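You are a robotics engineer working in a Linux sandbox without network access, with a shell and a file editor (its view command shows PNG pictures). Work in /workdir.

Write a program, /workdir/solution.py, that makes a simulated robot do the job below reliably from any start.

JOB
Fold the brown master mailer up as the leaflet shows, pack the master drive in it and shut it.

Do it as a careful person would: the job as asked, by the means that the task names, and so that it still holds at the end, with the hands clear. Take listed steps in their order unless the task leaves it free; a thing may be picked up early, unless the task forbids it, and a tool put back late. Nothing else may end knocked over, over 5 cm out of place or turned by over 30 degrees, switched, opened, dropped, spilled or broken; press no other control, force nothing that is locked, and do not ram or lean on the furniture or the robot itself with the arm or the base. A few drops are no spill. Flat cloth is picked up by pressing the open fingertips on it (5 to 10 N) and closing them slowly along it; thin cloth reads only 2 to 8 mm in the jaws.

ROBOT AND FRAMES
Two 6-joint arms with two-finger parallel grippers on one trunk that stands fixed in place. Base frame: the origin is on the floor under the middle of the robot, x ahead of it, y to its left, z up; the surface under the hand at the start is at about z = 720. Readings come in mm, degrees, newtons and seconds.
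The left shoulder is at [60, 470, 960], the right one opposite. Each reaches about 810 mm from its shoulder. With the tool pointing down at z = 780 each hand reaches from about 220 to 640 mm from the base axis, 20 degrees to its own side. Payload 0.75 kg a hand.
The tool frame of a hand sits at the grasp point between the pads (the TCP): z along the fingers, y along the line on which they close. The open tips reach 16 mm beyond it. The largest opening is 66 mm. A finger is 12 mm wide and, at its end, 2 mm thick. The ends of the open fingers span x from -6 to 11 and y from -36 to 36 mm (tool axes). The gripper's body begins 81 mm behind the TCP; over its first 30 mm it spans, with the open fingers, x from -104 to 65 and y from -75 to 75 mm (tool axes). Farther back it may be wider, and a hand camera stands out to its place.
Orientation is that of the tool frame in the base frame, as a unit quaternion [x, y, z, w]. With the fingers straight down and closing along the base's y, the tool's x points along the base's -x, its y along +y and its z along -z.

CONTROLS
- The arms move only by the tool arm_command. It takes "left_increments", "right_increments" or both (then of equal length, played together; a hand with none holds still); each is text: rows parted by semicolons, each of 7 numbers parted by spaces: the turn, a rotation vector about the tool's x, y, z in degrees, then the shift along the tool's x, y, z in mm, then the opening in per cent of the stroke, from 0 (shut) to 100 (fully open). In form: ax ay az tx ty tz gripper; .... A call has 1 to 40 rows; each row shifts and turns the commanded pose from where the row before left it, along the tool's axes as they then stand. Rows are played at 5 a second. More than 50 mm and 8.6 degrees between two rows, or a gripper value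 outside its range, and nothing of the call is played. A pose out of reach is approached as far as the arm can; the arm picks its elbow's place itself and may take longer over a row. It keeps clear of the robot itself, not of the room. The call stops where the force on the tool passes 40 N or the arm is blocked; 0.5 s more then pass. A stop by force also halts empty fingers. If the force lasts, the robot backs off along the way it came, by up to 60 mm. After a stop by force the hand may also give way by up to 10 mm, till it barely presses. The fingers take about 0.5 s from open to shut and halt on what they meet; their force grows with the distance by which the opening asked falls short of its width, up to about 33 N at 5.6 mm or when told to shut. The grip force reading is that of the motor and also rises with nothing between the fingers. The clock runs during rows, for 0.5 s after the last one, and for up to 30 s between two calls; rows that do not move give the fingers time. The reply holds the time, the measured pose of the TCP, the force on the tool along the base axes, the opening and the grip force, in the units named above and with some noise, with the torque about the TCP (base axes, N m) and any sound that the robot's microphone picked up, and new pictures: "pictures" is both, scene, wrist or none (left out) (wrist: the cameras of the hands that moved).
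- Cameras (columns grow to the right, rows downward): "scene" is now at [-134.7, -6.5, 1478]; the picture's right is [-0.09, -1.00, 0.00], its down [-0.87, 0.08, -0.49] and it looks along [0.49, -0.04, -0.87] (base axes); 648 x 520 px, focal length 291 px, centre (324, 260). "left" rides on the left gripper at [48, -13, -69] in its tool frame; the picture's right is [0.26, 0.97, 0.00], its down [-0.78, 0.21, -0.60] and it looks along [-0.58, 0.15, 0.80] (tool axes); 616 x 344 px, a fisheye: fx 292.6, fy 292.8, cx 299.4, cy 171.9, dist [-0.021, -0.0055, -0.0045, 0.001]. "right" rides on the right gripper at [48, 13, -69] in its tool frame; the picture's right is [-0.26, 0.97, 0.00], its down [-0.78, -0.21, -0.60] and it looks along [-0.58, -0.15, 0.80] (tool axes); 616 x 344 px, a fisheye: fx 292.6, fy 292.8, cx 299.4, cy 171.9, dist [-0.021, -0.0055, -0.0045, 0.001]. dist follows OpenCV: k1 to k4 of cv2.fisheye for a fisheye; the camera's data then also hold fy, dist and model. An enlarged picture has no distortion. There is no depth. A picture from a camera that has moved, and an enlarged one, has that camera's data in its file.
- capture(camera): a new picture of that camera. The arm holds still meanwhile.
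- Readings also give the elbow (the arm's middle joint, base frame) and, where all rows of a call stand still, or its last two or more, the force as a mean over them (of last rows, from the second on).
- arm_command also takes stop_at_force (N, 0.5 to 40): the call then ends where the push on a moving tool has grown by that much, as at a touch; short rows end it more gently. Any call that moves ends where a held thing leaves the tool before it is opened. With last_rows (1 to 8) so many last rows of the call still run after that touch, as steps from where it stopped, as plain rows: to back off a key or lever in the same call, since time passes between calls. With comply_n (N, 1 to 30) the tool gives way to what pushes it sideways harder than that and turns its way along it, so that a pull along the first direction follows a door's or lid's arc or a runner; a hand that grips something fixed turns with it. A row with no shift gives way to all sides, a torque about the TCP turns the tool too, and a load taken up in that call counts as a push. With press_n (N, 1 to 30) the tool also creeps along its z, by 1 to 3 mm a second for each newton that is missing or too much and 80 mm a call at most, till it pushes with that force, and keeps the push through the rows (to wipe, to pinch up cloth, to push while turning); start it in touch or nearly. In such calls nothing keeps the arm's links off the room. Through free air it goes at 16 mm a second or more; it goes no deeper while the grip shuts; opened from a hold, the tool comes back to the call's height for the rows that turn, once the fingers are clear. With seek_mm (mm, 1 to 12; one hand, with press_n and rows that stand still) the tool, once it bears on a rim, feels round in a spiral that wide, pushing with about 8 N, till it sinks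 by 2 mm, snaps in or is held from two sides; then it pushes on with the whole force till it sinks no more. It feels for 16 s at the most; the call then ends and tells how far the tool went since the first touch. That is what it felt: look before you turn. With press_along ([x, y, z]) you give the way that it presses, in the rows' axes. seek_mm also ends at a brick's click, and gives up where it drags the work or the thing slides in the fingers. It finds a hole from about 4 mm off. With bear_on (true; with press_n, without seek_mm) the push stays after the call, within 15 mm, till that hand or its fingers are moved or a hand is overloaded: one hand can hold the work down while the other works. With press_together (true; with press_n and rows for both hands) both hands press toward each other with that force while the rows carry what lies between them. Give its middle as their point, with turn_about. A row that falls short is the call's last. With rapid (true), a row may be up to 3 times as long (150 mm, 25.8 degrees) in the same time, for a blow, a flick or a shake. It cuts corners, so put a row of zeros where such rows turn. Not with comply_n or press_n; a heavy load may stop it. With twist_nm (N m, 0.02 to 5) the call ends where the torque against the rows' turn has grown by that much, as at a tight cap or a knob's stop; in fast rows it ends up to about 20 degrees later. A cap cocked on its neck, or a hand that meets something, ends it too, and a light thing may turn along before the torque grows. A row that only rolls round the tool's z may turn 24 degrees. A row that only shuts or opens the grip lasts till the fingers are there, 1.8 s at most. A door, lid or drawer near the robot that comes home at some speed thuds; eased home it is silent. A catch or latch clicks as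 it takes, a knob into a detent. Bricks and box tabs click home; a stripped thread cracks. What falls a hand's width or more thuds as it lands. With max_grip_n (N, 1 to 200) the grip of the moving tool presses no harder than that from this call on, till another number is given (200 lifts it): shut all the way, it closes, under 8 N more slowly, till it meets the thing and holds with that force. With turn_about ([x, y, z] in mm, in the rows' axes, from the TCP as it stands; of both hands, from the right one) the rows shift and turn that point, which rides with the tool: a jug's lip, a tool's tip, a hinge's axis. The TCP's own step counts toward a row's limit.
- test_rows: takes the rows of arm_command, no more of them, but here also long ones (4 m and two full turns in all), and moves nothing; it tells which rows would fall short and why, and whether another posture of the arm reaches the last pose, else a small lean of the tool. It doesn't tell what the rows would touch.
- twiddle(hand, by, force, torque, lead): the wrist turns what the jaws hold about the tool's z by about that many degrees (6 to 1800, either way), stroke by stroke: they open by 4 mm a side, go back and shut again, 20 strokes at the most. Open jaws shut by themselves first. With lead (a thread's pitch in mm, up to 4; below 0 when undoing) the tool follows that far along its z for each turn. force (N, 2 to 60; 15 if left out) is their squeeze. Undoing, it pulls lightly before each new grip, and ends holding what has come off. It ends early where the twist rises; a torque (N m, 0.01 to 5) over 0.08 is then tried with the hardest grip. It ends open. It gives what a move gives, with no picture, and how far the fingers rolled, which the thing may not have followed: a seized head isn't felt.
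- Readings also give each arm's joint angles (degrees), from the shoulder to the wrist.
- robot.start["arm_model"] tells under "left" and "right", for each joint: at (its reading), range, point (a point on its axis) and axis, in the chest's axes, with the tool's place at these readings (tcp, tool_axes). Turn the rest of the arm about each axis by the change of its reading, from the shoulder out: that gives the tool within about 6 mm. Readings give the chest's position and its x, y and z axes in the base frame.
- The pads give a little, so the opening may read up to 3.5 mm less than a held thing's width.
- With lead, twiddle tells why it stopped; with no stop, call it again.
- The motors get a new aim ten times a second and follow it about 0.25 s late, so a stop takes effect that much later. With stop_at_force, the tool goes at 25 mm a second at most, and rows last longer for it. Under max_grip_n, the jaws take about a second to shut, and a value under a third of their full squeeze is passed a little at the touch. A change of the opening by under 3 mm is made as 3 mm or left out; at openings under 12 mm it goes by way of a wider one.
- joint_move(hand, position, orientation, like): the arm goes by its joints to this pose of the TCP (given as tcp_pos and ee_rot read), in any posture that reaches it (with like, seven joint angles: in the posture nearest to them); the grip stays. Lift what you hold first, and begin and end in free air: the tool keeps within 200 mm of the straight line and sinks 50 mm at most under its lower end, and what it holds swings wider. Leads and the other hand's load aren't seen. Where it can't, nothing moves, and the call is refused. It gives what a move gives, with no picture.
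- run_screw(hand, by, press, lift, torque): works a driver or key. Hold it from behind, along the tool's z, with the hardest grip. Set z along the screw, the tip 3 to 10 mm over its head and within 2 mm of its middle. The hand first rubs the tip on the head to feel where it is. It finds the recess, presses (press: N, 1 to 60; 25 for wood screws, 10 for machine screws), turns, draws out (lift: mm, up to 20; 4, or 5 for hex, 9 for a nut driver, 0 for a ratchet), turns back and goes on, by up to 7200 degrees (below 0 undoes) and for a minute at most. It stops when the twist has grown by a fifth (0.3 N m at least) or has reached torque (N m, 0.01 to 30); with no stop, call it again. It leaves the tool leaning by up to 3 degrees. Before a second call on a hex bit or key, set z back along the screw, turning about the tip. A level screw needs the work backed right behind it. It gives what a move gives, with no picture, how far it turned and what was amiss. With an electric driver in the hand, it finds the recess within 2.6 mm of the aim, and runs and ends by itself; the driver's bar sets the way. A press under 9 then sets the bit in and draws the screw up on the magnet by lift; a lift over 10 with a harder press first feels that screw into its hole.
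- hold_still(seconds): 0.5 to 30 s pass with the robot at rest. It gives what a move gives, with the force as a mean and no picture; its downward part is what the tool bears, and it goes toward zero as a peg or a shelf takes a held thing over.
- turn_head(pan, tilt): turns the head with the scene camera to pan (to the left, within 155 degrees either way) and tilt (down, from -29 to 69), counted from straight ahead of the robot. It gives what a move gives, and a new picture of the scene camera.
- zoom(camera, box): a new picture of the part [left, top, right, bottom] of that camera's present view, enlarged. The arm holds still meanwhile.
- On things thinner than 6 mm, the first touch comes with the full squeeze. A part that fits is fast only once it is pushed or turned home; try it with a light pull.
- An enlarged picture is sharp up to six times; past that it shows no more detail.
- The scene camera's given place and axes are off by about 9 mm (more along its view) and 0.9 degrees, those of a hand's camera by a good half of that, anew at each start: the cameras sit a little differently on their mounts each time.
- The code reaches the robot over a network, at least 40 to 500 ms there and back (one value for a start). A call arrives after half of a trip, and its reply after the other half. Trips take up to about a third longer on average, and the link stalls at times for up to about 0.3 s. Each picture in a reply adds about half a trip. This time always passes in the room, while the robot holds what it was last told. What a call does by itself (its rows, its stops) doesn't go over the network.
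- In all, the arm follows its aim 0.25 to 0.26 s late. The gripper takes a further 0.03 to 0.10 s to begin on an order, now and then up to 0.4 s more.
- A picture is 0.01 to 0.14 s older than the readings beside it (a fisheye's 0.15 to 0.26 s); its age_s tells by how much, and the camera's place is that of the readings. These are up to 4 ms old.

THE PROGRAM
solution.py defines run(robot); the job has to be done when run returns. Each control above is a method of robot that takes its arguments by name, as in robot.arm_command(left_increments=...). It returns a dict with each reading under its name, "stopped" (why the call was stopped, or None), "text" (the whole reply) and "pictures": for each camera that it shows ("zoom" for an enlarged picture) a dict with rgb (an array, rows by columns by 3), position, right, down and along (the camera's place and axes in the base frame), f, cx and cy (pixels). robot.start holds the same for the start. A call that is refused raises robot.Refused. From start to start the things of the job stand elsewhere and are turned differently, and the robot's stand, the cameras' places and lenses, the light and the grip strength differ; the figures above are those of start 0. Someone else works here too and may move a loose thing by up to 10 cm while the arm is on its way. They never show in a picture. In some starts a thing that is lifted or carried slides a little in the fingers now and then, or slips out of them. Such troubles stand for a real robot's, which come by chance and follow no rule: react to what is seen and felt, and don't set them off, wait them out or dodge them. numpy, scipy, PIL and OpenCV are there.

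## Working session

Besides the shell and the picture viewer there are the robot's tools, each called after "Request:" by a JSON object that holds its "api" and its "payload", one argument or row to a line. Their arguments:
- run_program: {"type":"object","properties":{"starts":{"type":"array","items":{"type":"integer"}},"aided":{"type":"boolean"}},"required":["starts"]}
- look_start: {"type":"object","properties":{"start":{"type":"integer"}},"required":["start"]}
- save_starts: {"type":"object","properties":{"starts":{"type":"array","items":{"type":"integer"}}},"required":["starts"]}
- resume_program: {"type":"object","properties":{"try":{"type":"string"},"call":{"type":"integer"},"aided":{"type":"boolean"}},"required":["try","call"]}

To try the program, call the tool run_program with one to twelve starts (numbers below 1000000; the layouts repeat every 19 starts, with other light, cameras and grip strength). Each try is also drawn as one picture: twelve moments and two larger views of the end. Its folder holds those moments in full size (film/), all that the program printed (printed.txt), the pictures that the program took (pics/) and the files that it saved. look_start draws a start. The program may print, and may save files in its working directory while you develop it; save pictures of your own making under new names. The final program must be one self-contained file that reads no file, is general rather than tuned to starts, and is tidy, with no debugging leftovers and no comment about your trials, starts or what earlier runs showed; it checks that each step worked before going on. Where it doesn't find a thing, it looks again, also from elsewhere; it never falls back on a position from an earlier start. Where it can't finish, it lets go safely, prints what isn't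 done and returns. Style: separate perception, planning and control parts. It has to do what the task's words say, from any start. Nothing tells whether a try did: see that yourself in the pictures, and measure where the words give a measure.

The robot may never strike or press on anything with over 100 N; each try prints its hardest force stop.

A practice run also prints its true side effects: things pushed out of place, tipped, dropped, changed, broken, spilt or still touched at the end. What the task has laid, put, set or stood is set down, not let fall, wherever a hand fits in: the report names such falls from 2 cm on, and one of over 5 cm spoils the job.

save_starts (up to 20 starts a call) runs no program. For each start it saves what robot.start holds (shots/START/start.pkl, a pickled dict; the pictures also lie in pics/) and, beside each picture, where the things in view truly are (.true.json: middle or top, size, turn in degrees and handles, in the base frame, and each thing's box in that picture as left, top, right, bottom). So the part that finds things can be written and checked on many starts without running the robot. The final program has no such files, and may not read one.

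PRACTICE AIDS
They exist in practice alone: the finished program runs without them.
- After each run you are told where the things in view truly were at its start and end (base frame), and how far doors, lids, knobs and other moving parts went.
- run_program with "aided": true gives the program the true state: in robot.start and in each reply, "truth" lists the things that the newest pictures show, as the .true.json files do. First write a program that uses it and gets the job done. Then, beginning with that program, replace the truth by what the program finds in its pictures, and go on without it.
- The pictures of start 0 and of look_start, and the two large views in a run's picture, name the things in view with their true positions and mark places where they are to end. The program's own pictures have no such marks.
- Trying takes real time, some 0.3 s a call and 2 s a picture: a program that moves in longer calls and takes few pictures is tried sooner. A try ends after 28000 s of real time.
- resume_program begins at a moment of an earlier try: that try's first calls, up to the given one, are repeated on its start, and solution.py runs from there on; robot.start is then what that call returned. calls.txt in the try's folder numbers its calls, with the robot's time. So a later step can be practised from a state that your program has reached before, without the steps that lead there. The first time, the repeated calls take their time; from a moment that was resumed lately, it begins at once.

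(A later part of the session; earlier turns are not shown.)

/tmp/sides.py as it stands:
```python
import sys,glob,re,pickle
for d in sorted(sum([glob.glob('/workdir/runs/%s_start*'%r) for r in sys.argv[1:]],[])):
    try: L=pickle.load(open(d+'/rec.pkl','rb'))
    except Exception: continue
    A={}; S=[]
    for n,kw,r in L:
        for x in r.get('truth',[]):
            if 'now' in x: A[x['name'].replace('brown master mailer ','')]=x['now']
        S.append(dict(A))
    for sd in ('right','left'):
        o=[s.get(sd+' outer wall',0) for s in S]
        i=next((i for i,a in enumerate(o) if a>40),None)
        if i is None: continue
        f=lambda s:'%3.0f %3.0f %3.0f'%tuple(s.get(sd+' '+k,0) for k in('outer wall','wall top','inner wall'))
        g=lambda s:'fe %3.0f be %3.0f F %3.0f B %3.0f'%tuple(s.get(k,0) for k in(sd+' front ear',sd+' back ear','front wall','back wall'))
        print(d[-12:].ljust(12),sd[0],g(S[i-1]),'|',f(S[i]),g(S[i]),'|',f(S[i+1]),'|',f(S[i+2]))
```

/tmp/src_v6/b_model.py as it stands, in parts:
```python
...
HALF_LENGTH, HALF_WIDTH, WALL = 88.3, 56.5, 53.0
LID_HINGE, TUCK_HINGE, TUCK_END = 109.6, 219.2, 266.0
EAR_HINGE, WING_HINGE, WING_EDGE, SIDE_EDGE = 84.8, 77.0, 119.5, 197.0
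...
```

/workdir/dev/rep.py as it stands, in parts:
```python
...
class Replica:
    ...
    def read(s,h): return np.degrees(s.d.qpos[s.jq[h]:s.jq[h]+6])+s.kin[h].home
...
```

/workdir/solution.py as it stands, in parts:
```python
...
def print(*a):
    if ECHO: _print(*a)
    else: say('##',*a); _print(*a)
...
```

```bash
cd /workdir; sed -n 250,600p src/g_job.py
```

```text
            drive = eyes.find_drive()
        pick, path, place = plan_carry(self.models[RIGHT], drive, goal, route, eyes.crowding,
                                       np.vstack(mailer_solids(eyes.pose, eyes.angles)))
        rig.swing({RIGHT: pick.but(by=110 * UP)})
        rig.go(RIGHT, pick.but(by=45 * UP))
        self.check_drive(drive, 4)
        self.grip_drive(pick)
        try:
            self.set_down(path, place)
        except self.mishaps:
            if self.holds_drive():
                self.set_down([rig.way(RIGHT).but(by=20 * UP), pick.but(by=(WALL + 32) * UP), path[0]], pick)
            raise
        self.withdraw(RIGHT)

    def grip_drive(self, pick):
        """The jaws are barely wider than the drive: where a finger lands on it, try a little to either side."""
        rig = self.rig
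        for aside in (0, 5, -5):
            spot = pick.but(by=aside * pick.pose[:3, 1])
            rig.go(RIGHT, spot.but(by=28 * UP), spot, speed=60)
            if rig.tip(RIGHT)[2] < spot.tip[2] + 4:
                rig.go(RIGHT, spot.but(gap=0), spot.but(gap=0))
                break
        require(self.holds_drive(), "the fingers missed the drive")

    def holds_drive(self):
        return 46 < self.rig.opening(RIGHT) < 57 and self.rig.way(RIGHT).gap == 0

    def set_down(self, path, place):
        rig = self.rig
        rig.go(RIGHT, *[spot.but(gap=0) for spot in path], speed=100)
        require(self.holds_drive(), "the drive has slipped out of the fingers")
        rig.go(RIGHT, place.but(gap=0), place.but(gap=0).pressing(4), speed=20)
        rig.go(RIGHT, *[place.but(by=z * UP, gap=gap) for z, gap in ((0, 62), (0, 62), (25, 62), (62, 50), (105, 50))],
               speed=80)

    # ---- Folding the tray

    def back_wall(self):
        rig, eyes = self.rig, self.eyes
        holder = on_card(RIGHT, 62, -23, 41, -8, 87)
        if self.angle("back") < 20:
            self.pry_wing()
            rig.go(LEFT, beside_wing(10, 25), *round_to_wing())
            self.unhold(RIGHT)
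            self.hold(holder, RIGHT, 16)
            self.look()
            rig.go(LEFT, under_wing(-122, 3), under_wing(-96, 3), speed=40)
            pinch = wing_pinch(4, 3)
            rig.go(LEFT, *[rig.way(LEFT).towards(pinch, part) for part in steps(0.125, 1, 0.125)], pinch, pinch)
        else:
            pinch = wing_pinch(self.angle("back"), self.angle("lid"))
            rig.swing({LEFT: pinch.but(back=60, gap=STROKE), RIGHT: holder.but(by=(30, -20, 90))})
            self.look_again()
            self.hold(holder, RIGHT, 16)
            rig.go(LEFT, pinch.but(gap=STROKE), pinch, pinch, speed=60)
        require(rig.opening(LEFT) > 1, "the fingers missed the wing")
        eyes.expect({"back": 47, "lid": 5, WING: 30})
        rig.go(LEFT, *[wing_pinch(angle, push=2) for angle in steps(self.angle("back") + 8, 85, 7)],
               *[wing_pinch(angle, 0) for angle in steps(80, 50, 10)], speed=70)
        self.unhold(RIGHT)
        self.look()
        self.slide(folding_place(self.place, eyes.crowding), LEFT, RIGHT)
        self.look()
        self.crease_back()
        self.crease_front()

    def pry_wing(self):
        rig = self.rig
        holder = on_card(RIGHT, 58, 170, 42, -15, 90)
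        rig.swing({LEFT: beside_wing(8, 100), RIGHT: holder.but(by=100 * UP)})
        self.look_again()
        self.hold(holder, RIGHT, 19)
        self.look()
        holder = rig.way(RIGHT)
        for _ in range(3):
            if self.angle(WING) >= 18:
                break
            rig.go(LEFT, beside_wing(7, 40), beside_wing(7, 15))
            rig.go(LEFT, beside_wing(7, 0), beside_wing(7, -1).pressing(5), speed=25)
            floor = rig.tip(LEFT)[2]
            first = prying(floor, 32, 0.5)
            self.eyes.expect({WING: 32})
            for path in (first + [first[-1].but(), beside_wing(3, 16), beside_wing(5, floor + 2)],
                         prying(floor, 54, 2)):
                path = rig.spread(LEFT, path, 18)
                rig.together({LEFT: path, RIGHT: [holder.but(force=holder.force - spot.force * (0.6, 0.6, 0))
                                                  for spot in path]})
            rig.go(LEFT, rig.way(LEFT).but(), beside_wing(14, 30))
            self.look()
        require(self.angle(WING) >= 18, "the wing does not lift")

    def crease_back(self):
        """Fold the back wall well past upright, so that it springs back to upright, and straighten the lid on it."""
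        rig = self.rig
        self.hold(on_card(RIGHT, 106, -86, 42, -15), RIGHT, 20)
        self.eyes.expect({"back": 82, "lid": -3, WING: 2, (EAR[BACK], LEFT): -12, (EAR[BACK], RIGHT): -12})
        rig.go(LEFT, *[wing_pinch(angle, 8, push=3.5) for angle in steps(60, 155, 7)], speed=70)
        rig.wait(8)
        rig.go(LEFT, *[wing_pinch(angle, 0) for angle in steps(155, 92, 10)],
               *[wing_pinch(92, -angle, 0, angle / 9) for angle in steps(0, 42, 7)], wing_pinch(92, -8, 0), speed=70)
        self.unhold(RIGHT)
        require(rig.opening(LEFT) > 1, "the wing slipped out of the fingers")
        self.look()

    def crease_front(self):
        """Tip the blank over the pinned front wall, which then stands off the table for a finger to get under."""
        rig = self.rig
        self.hold(on_card(RIGHT, 63, -73, 44, -18), RIGHT, 20)
        self.eyes.expect({"front": 20})
        rig.go(LEFT, *[tipped_forward(angle, 3) for angle in steps(0, 60, 6)], speed=60)
        rig.wait(2)
        rig.go(LEFT, *[tipped_forward(angle) for angle in steps(60, 22, 8)], speed=80)
        rig.go(LEFT, tipped_forward(22).but(gap=40), tipped_forward(22).but(gap=40, back=50))
        here = rig.way(RIGHT)
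        rig.go(RIGHT, here.but(), here.but(by=14 * UP), speed=12)
        rig.go(RIGHT, here.but(by=(10, 0, 50)), way(RIGHT, (135, -60, 70), 45, -10))
        self.look()
        require(self.angle("back") > 65, "the back wall does not stay up")
        require(self.angle("front") > 10, "the front wall does not lift")

    def front_wall(self):
        rig = self.rig
        holder = on_card(RIGHT, 110, 9, 40)
        rig.swing({LEFT: way(LEFT, (-100, -50, 130), 10, -10, -80, STROKE), RIGHT: holder.but(by=(25, -30, 66))})
        self.look_again()
        self.hold(holder, RIGHT, 20)
        self.look()
        self.eyes.expect({"front": 87, (EAR[FRONT], LEFT): -9, (EAR[FRONT], RIGHT): -9})
        rig.go(LEFT, before_front(110).but(by=(0, 10, 0)), before_front(75), before_front(5), speed=160)
        rig.go(LEFT, *[front_push(angle, np.interp(angle, (8, 30, 120, 150), (0, 4, 6, 10)))
                       for angle in steps(8, 148, 8)], speed=40)
        rig.wait(8)
        rig.go(LEFT, *[front_push(angle, max(0, (angle - 90) / 9)) for angle in steps(145, 75, 10)],
               front_push(75).but(by=(0, -5, 60)), speed=60)
        self.unhold(RIGHT)
        rig.go(LEFT, rig.way(LEFT).but(by=(-170, 0, 30)), speed=200)
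        self.look()
        self.eyes.measure_by_edge("front")
        require(self.angle("front") > 65, "the front wall does not stay up")

    def ears(self, side):
        rig, eyes = self.rig, self.eyes
        self.steady(-side)
        for end in (FRONT, BACK):
            name = EAR[end], side
            if end == FRONT:
                eyes.measure_by_edge(name)
            if self.angle(name) > 60:
                continue
            eyes.expect({name: 85, "back": min(self.angle("back"), 74 if end == BACK else 90)})
            rig.go(side, before_ear(side, end, 75), before_ear(side, end, 30), speed=150)
            last = ear_push(side, end, 168).but(force=(0, 3 * end, 0))
            rig.go(side, *[ear_push(side, end, angle) for angle in steps(-25, 160, 10)], last, last, last, speed=70)
            rig.go(side, *[ear_push(side, end, angle) for angle in steps(160, 70, 15)],
                   ear_push(side, end, 70, 70, 45), way(side, (side * 160, 0, 85), 50))
            self.look()
            if end == FRONT:
                eyes.measure_by_edge(name)
            require(self.angle(name) > 60, f"the {EAR[end]} does not stay in")

    def side_wall(self, side):
        rig, outer = self.rig, ("outer", side)
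        if side not in self.locked:
            self.steady(-side)
            if self.angle("back") < 80:
                self.right_back_wall(side)
            clicks = rig.clicks
            if self.angle(outer) < 75:
                self.raise_side(side)
            else:
                rig.go(side, side_pinch(side, 56, 100, 15), side_pinch(side, 56, 46, 15), speed=60)
            rig.go(side, *side_roll(side), speed=28)
            if side == RIGHT:
                self.slide(TRAY_PLACE, LEFT, RIGHT)
            self.seat_tabs(side, clicks)
            self.look()
        require(side in self.locked, "the tabs have not clicked into their slots")
        require(self.angle(outer) > 70, "the side wall does not stay up")

    def raise_side(self, side):
        rig, creases = self.rig, [(name, side) for name in ("outer", "top", "inner")]
        if side == RIGHT and self.place is TRAY_PLACE:
            self.slide(folding_place(self.place, self.eyes.crowding), LEFT)
            self.look()
        self.eyes.expect(dict.fromkeys(creases, 90))
        rig.go(side, at_flap(side, SIDE_EDGE + 12, 70), at_flap(side, SIDE_EDGE + 12, 9))
        if sum(map(self.angle, creases)) < 55:
            self.get_under_flap(side)
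            rig.go(side, *side_sweep(side), speed=28)
        else:
            rig.go(side, *side_lift(side), speed=28)

    def right_back_wall(self, side):
        """Folding the ears has bent the back wall outward; it has to be upright before they are locked in."""
        rig, lid = self.rig, self.angle("lid")
        self.eyes.expect({"back": 88})
        rig.go(side, behind_lid(side, 85, lid, 160), behind_lid(side, 60, lid, 150), behind_lid(side, 60, lid),
               speed=150)
        rig.go(side, behind_lid(side, 80, lid), behind_lid(side, 95, lid), speed=50)
        rig.go(side, behind_lid(side, 80, lid), behind_lid(side, 80, lid, 170), speed=150)
        self.look()

    def get_under_flap(self, side):
        """The steadying hand tilts the box, so that a finger gets under the side flap."""
        rig = self.rig
        held = rig.way(-side)
        rig.go(-side, tilted(held, side, 0), tilted(held, side, 10), speed=30)
        rig.go(side, at_flap(side, SIDE_EDGE - 18, 9), speed=60)
        rig.together({-side: rig.spread(-side, [tilted(held, side, 0), held], 12),
                      side: rig.spread(side, [at_flap(side, SIDE_EDGE - 20, 16)], 8)})

    def seat_tabs(self, side, clicks):
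        """Pinch the double wall and rock the hand till the tabs click; if they do not, roll the flap in afresh."""
        rig = self.rig
        pinch = [side_pinch(side, gap, z, 6) for gap, z in ((40, 30), (28, 31), (16, 32), (0, 32), (0, 32))]
        afresh = [side_pinch(side, 40, 34, 6), side_pinch(side, 44, 47, 12), *side_roll(side), *pinch]
        for before, up, down in ((pinch, 12, -14), ([], 10, -18), (afresh, 12, -14), ([], 10, -18)):
            rig.go(side, *before, *[side_pinch(side, 0, 31, up)] * 2, *[side_pinch(side, 0, 30, down)] * 2, speed=22)
            if rig.clicks > clicks:
                self.locked.add(side)
                break
        loose = rig.way(side).but(gap=30)
        rig.go(side, loose, loose, loose.but(back=60), loose.but(by=(side * 80, 0, 20), back=60), parked(side))

    # ---- The lid and the drive

    def wing(self, side):
        """Fold a wing by hand, then squeeze it flat against the lid so that it stays at a right angle."""
        rig, eyes, name = self.rig, self.eyes, ("wing", side)
        self.steady(-side, "front" if side == LEFT else "side")
        if side == RIGHT:
            self.slide(LID_PLACE, LEFT)
            self.look()

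        def at(u, gap, fold=0.0, back=0.0):
            return at_wing(side, eyes.angles, u, gap, fold).but(back=back)

        rig.swing({side: at(50, STROKE, back=60)})
        start = self.angle(name)
        if start < 46:
            eyes.expect({name: 57})
            rig.go(side, at(22, STROKE, start, 40), at(22, STROKE, start), at(22, 0, start), at(22, 0, start), speed=90)
            require(rig.opening(side) > 1, "the fingers missed the wing")
            rig.go(side, *[at(22, 0, angle) for angle in steps(start, 108, 8)], *[at(22, 0, 108)] * 8, speed=90)
            rig.go(side, *[at(22, 0, angle) for angle in steps(108, 60, 10)], at(22, 30, 60), at(22, 30, 60, 50),
                   at(55, 56, back=60))
            self.look()
        eyes.expect({name: 100})
        rig.go(side, at(45, 56))
        rig.go(side, at(10, 56), at(-14, 56), at(-22, 46), at(-24, 24), speed=40)
        try:
            rig.go(side, at(-24, 0), at(-24, 0))
        except Slip:  # a wing that gives way in the jaws can read as a thing that slips out
            rig.go(side, at(-24, 0), at(-24, 0))
        rig.wait(2)
        rig.go(side, at(-24, 24), at(-20, 40), at(10, 46), at(55, 56, back=30), speed=60)
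        self.look()
        require(self.angle(name) > 80, "the wing does not stay folded")

    def tuck(self):
        rig = self.rig
        self.steady(LEFT, "side")
        lid, tuck = self.lid, self.angle("tuck")
        out = tuck_lean(self.models[RIGHT], self.eyes.pose, lid, tuck)

        def folding(start, end, step):
            return [tuck_pinch(*blend([(0, *start), (1, *end)], part), out) for part in steps(0, 1, step)]

        astride, loose = tuck_pinch(lid, tuck, out, STROKE), tuck_pinch(-45, 68, out, 40)
        rig.swing({RIGHT: astride.but(by=(60, 0, 0), back=50)})
        rig.go(RIGHT, astride.but(back=40), astride, astride.but(gap=0), astride.but(gap=0), speed=80)
        require(rig.opening(RIGHT) > 1, "the fingers missed the tuck flap")
        self.eyes.expect({"lid": -43, "tuck": 67})
        rig.go(RIGHT, *folding((lid, tuck), (-80, 120), 0.08), speed=70)
        rig.wait(4)
        rig.go(RIGHT, *folding((-80, 120), (-45, 68), 0.2), loose, loose.but(back=60), speed=70)
        rig.go(RIGHT, loose.but(by=(110, -30, 20), back=60))
        self.look()
        require(self.angle("tuck") > 48, "the tuck flap does not stay folded")

    def pack(self):
        eyes = self.eyes
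        self.let_go()
        self.withdraw()
        self.look()
        if not eyes.drive_is_inside():
            self.carry_drive(eyes.pose @ shift(0, 1, CARD), OVER_THE_WALL)
            self.look()
            require(eyes.drive_is_inside(), "the drive is not in the box")

    def shut(self):
        """The right hand brings the lid down and tucks its flap in, while the left one backs the box."""
        rig, eyes = self.rig, self.eyes
        lid, tuck = min(self.lid, 25), self.angle("tuck")
        path = lowering_lid(lid, tuck)
        ready = path[0].but(by=18 * np.array([0, cosd(lid + tuck), sind(lid + tuck)]))
        rig.swing({RIGHT: ready.but(by=(130, -40, 10))})
        self.look_again()
        eyes.expect({"lid": 45, "tuck": 93})
        rig.go(RIGHT, ready.but(by=(70, 0, 10)), ready)
        rig.go(RIGHT, *path, speed=50)
        rig.swing({LEFT: behind_box(15, 90, -170)})
        self.look()
        eyes.expect({"lid": 90, "tuck": 90, ("wing", LEFT): 92, ("wing", RIGHT): 92})
        rig.go(LEFT, behind_box(26, 70, -100), behind_box(26, 30), behind_box(24, 10))
        rig.go(LEFT, behind_box(12, 8), behind_box(12, 3), behind_box(12, 3).pressing(14), speed=25)
        rig.go(RIGHT, *[lid_span(*angles, force=(0, 4, -3)) for angles in [(52, 116)] * 5 + [(62, 116), (71, 114)]],
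               speed=20)
        rig.go(RIGHT, on_lid(73, -4, 5), on_lid(80, 8, 7), on_lid(89, 10, 9), speed=20)
        rig.wait(4)
        rig.go(RIGHT, on_lid(90, 10).but(by=5 * UP), speed=20)
        here = rig.way(LEFT)
        rig.together({RIGHT: [on_lid(90, 10).but(by=70 * UP), on_lid(90, 0).but(by=(170, 0, 90))],
                      LEFT: [here.but(by=by) for by in ((0, 0, 0), (0, 15, 10), (0, 20, 80), (-170, 0, 110))]})
        self.withdraw()
        rig.wait(3)
        self.look()
        require(self.lid > 75 and eyes.top_is_even(), "the lid does not stay shut")


def run(robot):
    job = Job(robot)
    todo = job.steps()
    for done, (name, step) in enumerate(todo):
        if not job.attempt(name, step):
            print("Not done: " + ", ".join(name for name, _ in todo[done:]))
            return
    print("The mailer is folded, packed and shut.")
```

```bash
cd /workdir; cat src/[a-g]_*.py > solution.py; python3 -m py_compile solution.py && awk 'length>120{print FILENAME": "FNR": "length}' solution.py; python3 -m pyflakes solution.py 2>&1 | head; python3 - <<'E'
import ast,re
s=open('solution.py').read()
t=ast.parse(s)
names=[]
for n in ast.walk(t):
    if isinstance(n,(ast.FunctionDef,ast.ClassDef)): names.append(n.name)
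for n in t.body:
    if isinstance(n,ast.Assign):
        for x in ast.walk(n.targets[0]):
            if isinstance(x,ast.Name): names.append(x.id)
for n in set(names):
    if len(re.findall(r'\b'+n+r'\b',s))<2: print('unused',n)
E
grep -n -i -E "truth|open\(|pickle|debug" solution.py; wc solution.py; python3 /tmp/sides.py 047; grep -h -i -E "nudge|does not|moved" runs/047_*/printed.txt | head
```

```text
python3.13: No module named pyflakes
unused TUCK_END
 1859 10192 85436 solution.py
047_start101 r fe  80 be  85 F  90 B  88 |  89  70  12 fe  90 be  89 F  90 B  87 |  90  99  23 |  88  98  22
047_start101 l fe  84 be  85 F  90 B  88 |  87  75  12 fe  89 be  89 F  90 B  88 |  89  98  26 |  91  77  90
047_start110 r fe  90 be  87 F  90 B  87 |  88  72  12 fe  90 be  89 F  90 B  86 |  89  98  24 |  88  97  23
047_start110 l fe  84 be  83 F  90 B  88 |  90  73  12 fe  90 be  90 F  90 B  88 |  90 100  19 |  91  78  88
047_start113 r fe  92 be  83 F  90 B  87 |  88  71  12 fe  92 be  89 F  90 B  85 |  90  98  25 |  89  97  22
047_start113 l fe  87 be  84 F  90 B  88 |  90  75  12 fe  90 be  90 F  90 B  88 |  90 100  20 |  91  76  91
047_start117 r fe  91 be  86 F  90 B  87 |  90  68  12 fe  91 be  90 F  89 B  87 |  89  98  24 |  88  98  20
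047_start117 l fe  84 be  84 F  90 B  88 |  89  74  12 fe  90 be  89 F  90 B  88 |  90 100  22 |  90  71 109
047_start118 r fe  89 be  84 F  90 B  88 |  87  75  12 fe  89 be  89 F  91 B  86 |  90  99  23 |  90  98  19
047_start118 l fe  81 be  87 F  90 B  88 |  90  74  12 fe  90 be  90 F  90 B  88 |  90  99  21 |  91  77  91
047_start123 r fe  91 be  79 F  90 B  86 |  90  64  12 fe  91 be  90 F  90 B  82 |  90  88  34 |  88  89  27
047_start123 l fe  86 be  80 F  90 B  88 |  88  71  12 fe  89 be  89 F  90 B  88 |  90 100  18 |  91  77  90
047_start131 r fe  90 be  82 F  90 B  88 |  89  68  12 fe  91 be  89 F  90 B  85 |  90  98  24 |  88  97  20
047_start131 l fe  86 be  82 F  90 B  88 |  90  71  12 fe  90 be  90 F  90 B  88 |  90  99  19 |  90  79  86
/047_start87 r fe  92 be  87 F  91 B  87 |  89  72  12 fe  92 be  89 F  91 B  87 |  89  98  23 |  88  98  22
/047_start87 l fe  85 be  85 F  90 B  88 |  88  74  12 fe  89 be  89 F  90 B  88 |  90  99  23 |  90  70 110
folding the left ears in: the back ear does not stay in
```

```bash
cd /workdir; sed -i 's/^LID_HINGE, TUCK_HINGE, TUCK_END = 109.6, 219.2, 266.0/LID_HINGE, TUCK_HINGE = 109.6, 219.2/' src/b_model.py; grep -n TUCK_END -r src dev | head; cat src/[a-g]_*.py > solution.py; python3 -m py_compile solution.py
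```

```text
(no output)
```

Request:
{"api": "run_program", "payload": {
  "starts": [1007,1008,1009,1010,1011,1012,1013,1014,1015,1016]
}}

```text
start 1007: the program ran to its end; ended at 597 s after 245 calls; force stops 0; side effects: none; picture: runs/048_start1007/film.png
truly, at the start (base frame, mm): brown master mailer middle [308.0, 22.0, 721.0], turned -62.0 degrees; master drive middle [388.0, -261.0, 730.0], turned -3.0 degrees; brown master mailer inside top [311.0, 24.0, 723.0], turned -62.0 degrees; brown master mailer back wall middle [381.0, 61.0, 721.0], turned to -0.0 degrees (shut 90.0, open 0.0); brown master mailer left back ear middle [328.0, 157.0, 721.0], turned to 0.0 degrees (shut 90.0, open 0.0); brown master mailer left outer wall middle [254.0, 123.0, 721.0], turned to -0.0 degrees (shut 90.0, open 0.0); brown master mailer right inner wall middle [390.0, -132.0, 721.0], turned to 0.0 degrees (shut 90.0, open 0.0); brown master mailer lid middle [453.0, 100.0, 721.0], turned to -0.0 degrees (shut 90.0, open 0.0); brown master mailer right wall top middle [376.0, -106.0, 721.0], turned to 0.0 degrees (shut 90.0, open 0.0); brown master mailer left lid wing middle [408.0, 185.0, 721.0], turned to 0.0 degrees (shut 90.0, open 0.0); brown master mailer left wall top middle [239.0, 149.0, 721.0], turned to 0.0 degrees (shut 90.0, open 0.0); brown master mailer right outer wall middle [362.0, -79.0, 721.0], turned to -0.0 degrees (shut 90.0, open 0.0); brown master mailer right back ear middle [432.0, -36.0, 721.0], turned to 0.0 degrees (shut 90.0, open 0.0); brown master mailer right front ear middle [288.0, -113.0, 721.0], turned to -0.0 degrees (shut 90.0, open 0.0); brown master mailer front wall middle [235.0, -17.0,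 721.0], turned to 0.0 degrees (shut 90.0, open 0.0); brown master mailer left inner wall middle [226.0, 175.0, 721.0], turned to 0.0 degrees (shut 90.0, open 0.0)
truly, at the end (base frame, mm): brown master mailer middle [346.0, 45.0, 721.0], turned -88.0 degrees; master drive middle [349.0, 44.0, 733.0], turned -88.0 degrees; brown master mailer inside top [350.0, 45.0, 723.0], turned -88.0 degrees; microphone grille middle [270.0, -395.0, 753.0], turned -90.0 degrees; microphone capsule middle [360.0, -395.0, 745.0], turned -90.0 degrees; microphone sleeve middle [450.0, -395.0, 768.0], turned -90.0 degrees; brown master mailer left wall top middle [344.0, 130.0, 775.0], turned to 81.1 degrees (shut 90.0, open 0.0); brown master mailer left outer wall middle [344.0, 133.0, 748.0], turned to 89.5 degrees (shut 90.0, open 0.0); brown master mailer left front ear middle [312.0, 129.0, 747.0], turned to 89.5 degrees (shut 90.0, open 0.0); brown master mailer left inner wall middle [344.0, 126.0, 750.0], turned to 98.0 degrees (shut 90.0, open 0.0); brown master mailer left lid wing middle [344.0, 118.0, 753.0], turned to 99.1 degrees (shut 90.0, open 0.0); brown master mailer left back ear middle [375.0, 130.0, 746.0], turned to 89.5 degrees (shut 90.0, open 0.0); brown master mailer right wall top middle [349.0, -41.0, 775.0], turned to 81.1 degrees (shut 90.0, open 0.0); brown master mailer right outer wall middle [349.0, -44.0, 748.0], turned to 89.5 degrees (shut 90.0, open 0.0); brown master mailer right front ear middle [317.0, -41.0, 747.0], turned to 89.5 degrees (shut 90.0, open 0.0); brown master mailer right inner wall middle [349.0, -37.0, 750.0], turned to 98.1 degrees (shut 90.0, open 0.0)
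truly, parts that move: brown master mailer back wall turns from 90 (shut) to 0 (open) degrees: -0 at the start, -0 to 92.4 on the way, 91.4 at the end; brown master mailer left back ear turns from 90 (shut) to 0 (open) degrees: 0 at the start, -29.2 to 155.5 on the way, 89.5 at the end; brown master mailer left outer wall turns from 90 (shut) to 0 (open) degrees: -0 at the start, -0.1 to 90.5 on the way, 89.5 at the end; brown master mailer right inner wall turns from 90 (shut) to 0 (open) degrees: 0 at the start, -6.4 to 100.1 on the way, 98.1 at the end; brown master mailer lid turns from 90 (shut) to 0 (open) degrees: -0 at the start, -77.1 to 91 on the way, 91 at the end; brown master mailer right wall top turns from 90 (shut) to 0 (open) degrees: 0 at the start, -8.9 to 98 on the way, 81.1 at the end; brown master mailer left lid wing turns from 90 (shut) to 0 (open) degrees: 0 at the start, -32.1 to 172 on the way, 99.1 at the end; brown master mailer left wall top turns from 90 (shut) to 0 (open) degrees: 0 at the start, 0 to 99.5 on the way, 81.1 at the end
The mailer is folded, packed and shut.

start 1008: the program ran to its end; ended at 593 s after 246 calls; force stops 0; side effects: none; picture: runs/048_start1008/film.png
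truly, at the start (base frame, mm): brown master mailer middle [373.0, 126.0, 721.0], turned -123.0 degrees; master drive middle [246.0, -168.0, 730.0], turned 122.0 degrees; brown master mailer inside top [376.0, 124.0, 723.0], turned -123.0 degrees; brown master mailer right inner wall middle [279.0, -20.0, 721.0], turned to 0.0 degrees (shut 90.0, open 0.0); brown master mailer right wall top middle [295.0, 5.0, 721.0], turned to 0.0 degrees (shut 90.0, open 0.0); brown master mailer right outer wall middle [311.0, 30.0, 721.0], turned to -0.0 degrees (shut 90.0, open 0.0); brown master mailer right back ear middle [382.0, -10.0, 721.0], turned to 0.0 degrees (shut 90.0, open 0.0); brown master mailer right front ear middle [245.0, 78.0, 721.0], turned to -0.0 degrees (shut 90.0, open 0.0); brown master mailer right lid wing middle [460.0, -44.0, 721.0], turned to 0.0 degrees (shut 90.0, open 0.0); brown master mailer left front ear middle [364.0, 263.0, 721.0], turned to -0.0 degrees (shut 90.0, open 0.0); brown master mailer left wall top middle [451.0, 248.0, 721.0], turned to 0.0 degrees (shut 90.0, open 0.0); brown master mailer left inner wall middle [467.0, 273.0, 721.0], turned to 0.0 degrees (shut 90.0, open 0.0); brown master mailer left outer wall middle [435.0, 223.0, 721.0], turned to -0.0 degrees (shut 90.0, open 0.0); brown master mailer back wall middle [443.0, 81.0, 721.0], turned to -0.0 degrees (shut 90.0, open 0.0); brown master mailer front wall middle [303.0, 171.0, 721.0], turned to 0.0 degrees (shut 90.0, open 0.0); brown master mailer lid middle [511.0, 37.0, 721.0], turned to -0.0 degrees (shut 90.0, open 0.0)
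truly, at the end (base frame, mm): brown master mailer middle [340.0, 45.0, 721.0], turned -92.0 degrees; brown master mailer inside top [344.0, 45.0, 723.0], turned -92.0 degrees; microphone grille middle [270.0, -345.0, 753.0], turned -90.0 degrees; microphone capsule middle [360.0, -345.0, 745.0], turned -90.0 degrees; microphone sleeve middle [450.0, -345.0, 768.0], turned -90.0 degrees; brown master mailer left wall top middle [342.0, 130.0, 775.0], turned to 79.7 degrees (shut 90.0, open 0.0); brown master mailer left outer wall middle [342.0, 134.0, 748.0], turned to 89.6 degrees (shut 90.0, open 0.0); brown master mailer left front ear middle [310.0, 131.0, 747.0], turned to 89.5 degrees (shut 90.0, open 0.0); brown master mailer left inner wall middle [342.0, 127.0, 750.0], turned to 99.4 degrees (shut 90.0, open 0.0); brown master mailer right wall top middle [337.0, -40.0, 775.0], turned to 80.8 degrees (shut 90.0, open 0.0); brown master mailer left lid wing middle [342.0, 119.0, 753.0], turned to 98.0 degrees (shut 90.0, open 0.0); brown master mailer left back ear middle [373.0, 129.0, 746.0], turned to 89.5 degrees (shut 90.0, open 0.0); brown master mailer right outer wall middle [337.0, -43.0, 748.0], turned to 89.5 degrees (shut 90.0, open 0.0); brown master mailer right front ear middle [305.0, -39.0, 747.0], turned to 89.5 degrees (shut 90.0, open 0.0); brown master mailer right inner wall middle [337.0, -36.0, 750.0], turned to 98.3 degrees (shut 90.0, open 0.0); brown master mailer right lid wing middle [338.0, -29.0, 753.0], turned to 98.4 degrees (shut 90.0, open 0.0)
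truly, parts that move: brown master mailer right inner wall turns from 90 (shut) to 0 (open) degrees: 0 at the start, -4.7 to 99.5 on the way, 98.3 at the end; brown master mailer right wall top turns from 90 (shut) to 0 (open) degrees: 0 at the start, -6.5 to 92 on the way, 80.8 at the end; brown master mailer right outer wall turns from 90 (shut) to 0 (open) degrees: -0 at the start, -0.1 to 90.6 on the way, 89.5 at the end; brown master mailer right back ear turns from 90 (shut) to 0 (open) degrees: 0 at the start, -18.6 to 155.3 on the way, 89.5 at the end; brown master mailer right front ear turns from 90 (shut) to 0 (open) degrees: -0 at the start, -26.7 to 172 on the way, 89.5 at the end; brown master mailer right lid wing turns from 90 (shut) to 0 (open) degrees: 0 at the start, 0 to 172 on the way, 98.4 at the end; brown master mailer left front ear turns from 90 (shut) to 0 (open) degrees: -0 at the start, -26.7 to 157.7 on the way, 89.5 at the end; brown master mailer left wall top turns from 90 (shut) to 0 (open) degrees: 0 at the start, 0 to 99.5 on the way, 79.7 at the end
The mailer is folded, packed and shut.

start 1009: the program ran to its end; ended at 733 s after 268 calls; force stops 0; side effects: none; picture: runs/048_start1009/film.png
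truly, at the start (base frame, mm): brown master mailer middle [319.0, 124.0, 721.0], turned -61.0 degrees; master drive middle [306.0, -241.0, 730.0], turned 24.0 degrees; brown master mailer inside top [322.0, 126.0, 723.0], turned -61.0 degrees; brown master mailer left back ear middle [338.0, 260.0, 721.0], turned to 0.0 degrees (shut 90.0, open 0.0); brown master mailer right front ear middle [300.0, -11.0, 721.0], turned to -0.0 degrees (shut 90.0, open 0.0); brown master mailer right inner wall middle [402.0, -29.0, 721.0], turned to 0.0 degrees (shut 90.0, open 0.0); brown master mailer back wall middle [392.0, 164.0, 721.0], turned to -0.0 degrees (shut 90.0, open 0.0); brown master mailer right wall top middle [388.0, -3.0, 721.0], turned to 0.0 degrees (shut 90.0, open 0.0); brown master mailer left lid wing middle [418.0, 288.0, 721.0], turned to 0.0 degrees (shut 90.0, open 0.0); brown master mailer left outer wall middle [264.0, 225.0, 721.0], turned to -0.0 degrees (shut 90.0, open 0.0); brown master mailer lid middle [463.0, 203.0, 721.0], turned to -0.0 degrees (shut 90.0, open 0.0); brown master mailer right outer wall middle [374.0, 23.0, 721.0], turned to -0.0 degrees (shut 90.0, open 0.0); brown master mailer left wall top middle [249.0, 251.0, 721.0], turned to 0.0 degrees (shut 90.0, open 0.0); brown master mailer left inner wall middle [235.0, 277.0, 721.0], turned to 0.0 degrees (shut 90.0, open 0.0); brown master mailer tuck flap middle [531.0, 240.0, 721.0], turned to -0.0 degrees (shut 90.0, open 0.0); brown master mailer left front ear middle [195.0, 181.0, 721.0], turned to -0.0 degrees (shut 90.0, open 0.0)
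truly, at the end (base frame, mm): brown master mailer middle [362.0, 48.0, 721.0], turned -87.0 degrees; master drive middle [360.0, 43.0, 733.0], turned 92.0 degrees; brown master mailer inside top [366.0, 48.0, 723.0], turned -87.0 degrees; microphone sleeve middle [400.0, -395.0, 768.0], turned -90.0 degrees; microphone grille middle [220.0, -395.0, 753.0], turned -90.0 degrees; microphone capsule middle [310.0, -395.0, 745.0], turned -90.0 degrees; brown master mailer left wall top middle [357.0, 133.0, 775.0], turned to 80.4 degrees (shut 90.0, open 0.0); brown master mailer left outer wall middle [357.0, 136.0, 748.0], turned to 89.5 degrees (shut 90.0, open 0.0); brown master mailer left front ear middle [325.0, 131.0, 747.0], turned to 89.5 degrees (shut 90.0, open 0.0); brown master mailer left inner wall middle [357.0, 129.0, 750.0], turned to 98.7 degrees (shut 90.0, open 0.0); brown master mailer left lid wing middle [358.0, 120.0, 753.0], turned to 102.2 degrees (shut 90.0, open 0.0); brown master mailer left back ear middle [388.0, 134.0, 746.0], turned to 89.5 degrees (shut 90.0, open 0.0); brown master mailer right wall top middle [366.0, -37.0, 775.0], turned to 80.4 degrees (shut 90.0, open 0.0); brown master mailer right front ear middle [334.0, -39.0, 747.0], turned to 89.5 degrees (shut 90.0, open 0.0); brown master mailer right outer wall middle [367.0, -41.0, 748.0], turned to 89.5 degrees (shut 90.0, open 0.0); brown master mailer right inner wall middle [366.0, -34.0, 750.0], turned to 98.7 degrees (shut 90.0, open 0.0)
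truly, parts that move: brown master mailer left back ear turns from 90 (shut) to 0 (open) degrees: 0 at the start, -23.4 to 154.5 on the way, 89.5 at the end; brown master mailer right front ear turns from 90 (shut) to 0 (open) degrees: -0 at the start, -21 to 172 on the way, 89.5 at the end; brown master mailer right inner wall turns from 90 (shut) to 0 (open) degrees: 0 at the start, -7 to 100.3 on the way, 98.7 at the end; brown master mailer back wall turns from 90 (shut) to 0 (open) degrees: -0 at the start, -0.1 to 103.2 on the way, 90.9 at the end; brown master mailer right wall top turns from 90 (shut) to 0 (open) degrees: 0 at the start, -10.1 to 95.1 on the way, 80.4 at the end; brown master mailer left lid wing turns from 90 (shut) to 0 (open) degrees: 0 at the start, -32 to 172 on the way, 102.2 at the end; brown master mailer left outer wall turns from 90 (shut) to 0 (open) degrees: -0 at the start, -3.9 to 90.5 on the way, 89.5 at the end; brown master mailer lid turns from 90 (shut) to 0 (open) degrees: -0 at the start, -71.3 to 91.5 on the way, 91.5 at the end
folding the left ears in: the back ear does not stay in
The mailer is folded, packed and shut.

start 1010: the program ran to its end; ended at 612 s after 246 calls; force stops 0; side effects: none; picture: runs/048_start1010/film.png
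truly, at the start (base frame, mm): brown master mailer middle [303.0, 135.0, 721.0], turned -63.0 degrees; master drive middle [293.0, -152.0, 730.0], turned -99.0 degrees; brown master mailer inside top [306.0, 137.0, 723.0], turned -63.0 degrees; brown master mailer right inner wall middle [381.0, -20.0, 721.0], turned to 0.0 degrees (shut 90.0, open 0.0); brown master mailer lid middle [450.0, 209.0, 721.0], turned to -0.0 degrees (shut 90.0, open 0.0); brown master mailer left lid wing middle [408.0, 296.0, 721.0], turned to 0.0 degrees (shut 90.0, open 0.0); brown master mailer right wall top middle [367.0, 6.0, 721.0], turned to 0.0 degrees (shut 90.0, open 0.0); brown master mailer back wall middle [377.0, 173.0, 721.0], turned to -0.0 degrees (shut 90.0, open 0.0); brown master mailer right front ear middle [279.0, 1.0, 721.0], turned to -0.0 degrees (shut 90.0, open 0.0); brown master mailer left back ear middle [327.0, 270.0, 721.0], turned to 0.0 degrees (shut 90.0, open 0.0); brown master mailer right outer wall middle [354.0, 33.0, 721.0], turned to -0.0 degrees (shut 90.0, open 0.0); brown master mailer tuck flap middle [519.0, 244.0, 721.0], turned to -0.0 degrees (shut 90.0, open 0.0); brown master mailer right lid wing middle [494.0, 123.0, 721.0], turned to 0.0 degrees (shut 90.0, open 0.0); brown master mailer left outer wall middle [251.0, 238.0, 721.0], turned to -0.0 degrees (shut 90.0, open 0.0); brown master mailer right back ear middle [425.0, 74.0, 721.0], turned to 0.0 degrees (shut 90.0, open 0.0); brown master mailer left wall top middle [238.0, 265.0, 721.0], turned to 0.0 degrees (shut 90.0, open 0.0)
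truly, at the end (base frame, mm): brown master mailer middle [350.0, 53.0, 721.0], turned -83.0 degrees; master drive middle [353.0, 49.0, 733.0], turned -83.0 degrees; brown master mailer inside top [354.0, 54.0, 723.0], turned -83.0 degrees; microphone grille middle [270.0, -345.0, 753.0], turned -90.0 degrees; microphone capsule middle [360.0, -345.0, 745.0], turned -90.0 degrees; microphone sleeve middle [450.0, -345.0, 768.0], turned -90.0 degrees; brown master mailer left wall top middle [340.0, 138.0, 775.0], turned to 79.7 degrees (shut 90.0, open 0.0); brown master mailer left outer wall middle [340.0, 141.0, 748.0], turned to 89.6 degrees (shut 90.0, open 0.0); brown master mailer left front ear middle [309.0, 134.0, 747.0], turned to 89.5 degrees (shut 90.0, open 0.0); brown master mailer left inner wall middle [341.0, 134.0, 750.0], turned to 99.4 degrees (shut 90.0, open 0.0); brown master mailer left lid wing middle [342.0, 127.0, 753.0], turned to 98.6 degrees (shut 90.0, open 0.0); brown master mailer left back ear middle [372.0, 141.0, 746.0], turned to 89.5 degrees (shut 90.0, open 0.0); brown master mailer right wall top middle [361.0, -31.0, 775.0], turned to 80.7 degrees (shut 90.0, open 0.0); brown master mailer right front ear middle [329.0, -35.0, 747.0], turned to 89.5 degrees (shut 90.0, open 0.0); brown master mailer right outer wall middle [361.0, -35.0, 748.0], turned to 89.5 degrees (shut 90.0, open 0.0); valve microphone chassis middle [380.0, -485.0, 796.0], turned -90.0 degrees
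truly, parts that move: brown master mailer right inner wall turns from 90 (shut) to 0 (open) degrees: 0 at the start, -6.7 to 100 on the way, 98.4 at the end; brown master mailer lid turns from 90 (shut) to 0 (open) degrees: -0 at the start, -74.4 to 91.4 on the way, 91.4 at the end; brown master mailer left lid wing turns from 90 (shut) to 0 (open) degrees: 0 at the start, -32.6 to 172 on the way, 98.6 at the end; brown master mailer right wall top turns from 90 (shut) to 0 (open) degrees: 0 at the start, -9 to 98.8 on the way, 80.7 at the end; brown master mailer back wall turns from 90 (shut) to 0 (open) degrees: -0 at the start, -0.1 to 92.4 on the way, 91 at the end; brown master mailer right front ear turns from 90 (shut) to 0 (open) degrees: -0 at the start, -27.8 to 172 on the way, 89.5 at the end; brown master mailer left back ear turns from 90 (shut) to 0 (open) degrees: 0 at the start, -43 to 160.4 on the way, 89.5 at the end; brown master mailer right outer wall turns from 90 (shut) to 0 (open) degrees: -0 at the start, -0.1 to 90.5 on the way, 89.5 at the end
The mailer is folded, packed and shut.

start 1011: the program ran to its end; ended at 626 s after 243 calls; force stops 0; side effects: none; picture: runs/048_start1011/film.png
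truly, at the start (base frame, mm): brown master mailer middle [293.0, 35.0, 721.0], turned -111.0 degrees; master drive middle [366.0, -249.0, 730.0], turned 8.0 degrees; brown master mailer inside top [297.0, 34.0, 723.0], turned -111.0 degrees; brown master mailer left outer wall middle [333.0, 143.0, 721.0], turned to -0.0 degrees (shut 90.0, open 0.0); microphone sleeve middle [400.0, -445.0, 768.0], turned -90.0 degrees; brown master mailer left wall top middle [344.0, 171.0, 721.0], turned to 0.0 degrees (shut 90.0, open 0.0); brown master mailer left back ear middle [408.0, 109.0, 721.0], turned to 0.0 degrees (shut 90.0, open 0.0); brown master mailer left inner wall middle [354.0, 198.0, 721.0], turned to 0.0 degrees (shut 90.0, open 0.0); brown master mailer left front ear middle [255.0, 166.0, 721.0], turned to -0.0 degrees (shut 90.0, open 0.0); brown master mailer back wall middle [371.0, 6.0, 721.0], turned to -0.0 degrees (shut 90.0, open 0.0); brown master mailer front wall middle [215.0, 64.0, 721.0], turned to 0.0 degrees (shut 90.0, open 0.0); brown master mailer left lid wing middle [482.0, 67.0, 721.0], turned to 0.0 degrees (shut 90.0, open 0.0); microphone capsule middle [310.0, -445.0, 745.0], turned -90.0 degrees; brown master mailer lid middle [447.0, -23.0, 721.0], turned to -0.0 degrees (shut 90.0, open 0.0); brown master mailer right lid wing middle [414.0, -113.0, 721.0], turned to 0.0 degrees (shut 90.0, open 0.0); brown master mailer right outer wall middle [253.0, -73.0, 721.0], turned to -0.0 degrees (shut 90.0, open 0.0)
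truly, at the end (base frame, mm): brown master mailer middle [348.0, 52.0, 721.0], turned -87.0 degrees; master drive middle [347.0, 48.0, 733.0], turned 94.0 degrees; brown master mailer inside top [352.0, 52.0, 723.0], turned -87.0 degrees; brown master mailer left wall top middle [343.0, 137.0, 775.0], turned to 79.9 degrees (shut 90.0, open 0.0); microphone grille middle [220.0, -445.0, 753.0], turned -90.0 degrees; microphone sleeve middle [400.0, -445.0, 768.0], turned -90.0 degrees; brown master mailer left outer wall middle [343.0, 140.0, 748.0], turned to 89.6 degrees (shut 90.0, open 0.0); brown master mailer left front ear middle [311.0, 135.0, 747.0], turned to 89.5 degrees (shut 90.0, open 0.0); brown master mailer left inner wall middle [343.0, 133.0, 750.0], turned to 99.2 degrees (shut 90.0, open 0.0); microphone capsule middle [310.0, -445.0, 745.0], turned -90.0 degrees; brown master mailer left lid wing middle [344.0, 126.0, 753.0], turned to 99.0 degrees (shut 90.0, open 0.0); brown master mailer left back ear middle [374.0, 139.0, 746.0], turned to 89.5 degrees (shut 90.0, open 0.0); brown master mailer right wall top middle [353.0, -33.0, 775.0], turned to 80.9 degrees (shut 90.0, open 0.0); brown master mailer right front ear middle [321.0, -35.0, 747.0], turned to 89.5 degrees (shut 90.0, open 0.0); brown master mailer right outer wall middle [354.0, -36.0, 748.0], turned to 89.5 degrees (shut 90.0, open 0.0); brown master mailer right inner wall middle [353.0, -29.0, 750.0], turned to 98.2 degrees (shut 90.0, open 0.0)
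truly, parts that move: brown master mailer left outer wall turns from 90 (shut) to 0 (open) degrees: -0 at the start, -0 to 90.5 on the way, 89.6 at the end; brown master mailer left wall top turns from 90 (shut) to 0 (open) degrees: 0 at the start, 0 to 99.5 on the way, 79.9 at the end; brown master mailer left back ear turns from 90 (shut) to 0 (open) degrees: 0 at the start, -34.3 to 167.3 on the way, 89.5 at the end; brown master mailer left inner wall turns from 90 (shut) to 0 (open) degrees: 0 at the start, 0 to 100.4 on the way, 99.2 at the end; brown master mailer left front ear turns from 90 (shut) to 0 (open) degrees: -0 at the start, -32.5 to 158.7 on the way, 89.5 at the end; brown master mailer back wall turns from 90 (shut) to 0 (open) degrees: -0 at the start, -0.1 to 92.4 on the way, 91 at the end; brown master mailer front wall turns from 90 (shut) to 0 (open) degrees: 0 at the start, -0.1 to 149.7 on the way, 89.3 at the end; brown master mailer left lid wing turns from 90 (shut) to 0 (open) degrees: 0 at the start, -33 to 172 on the way, 99 at the end
The mailer is folded, packed and shut.

start 1012: the program ran to its end; ended at 601 s after 242 calls; force stops 0; side effects: none; picture: runs/048_start1012/film.png
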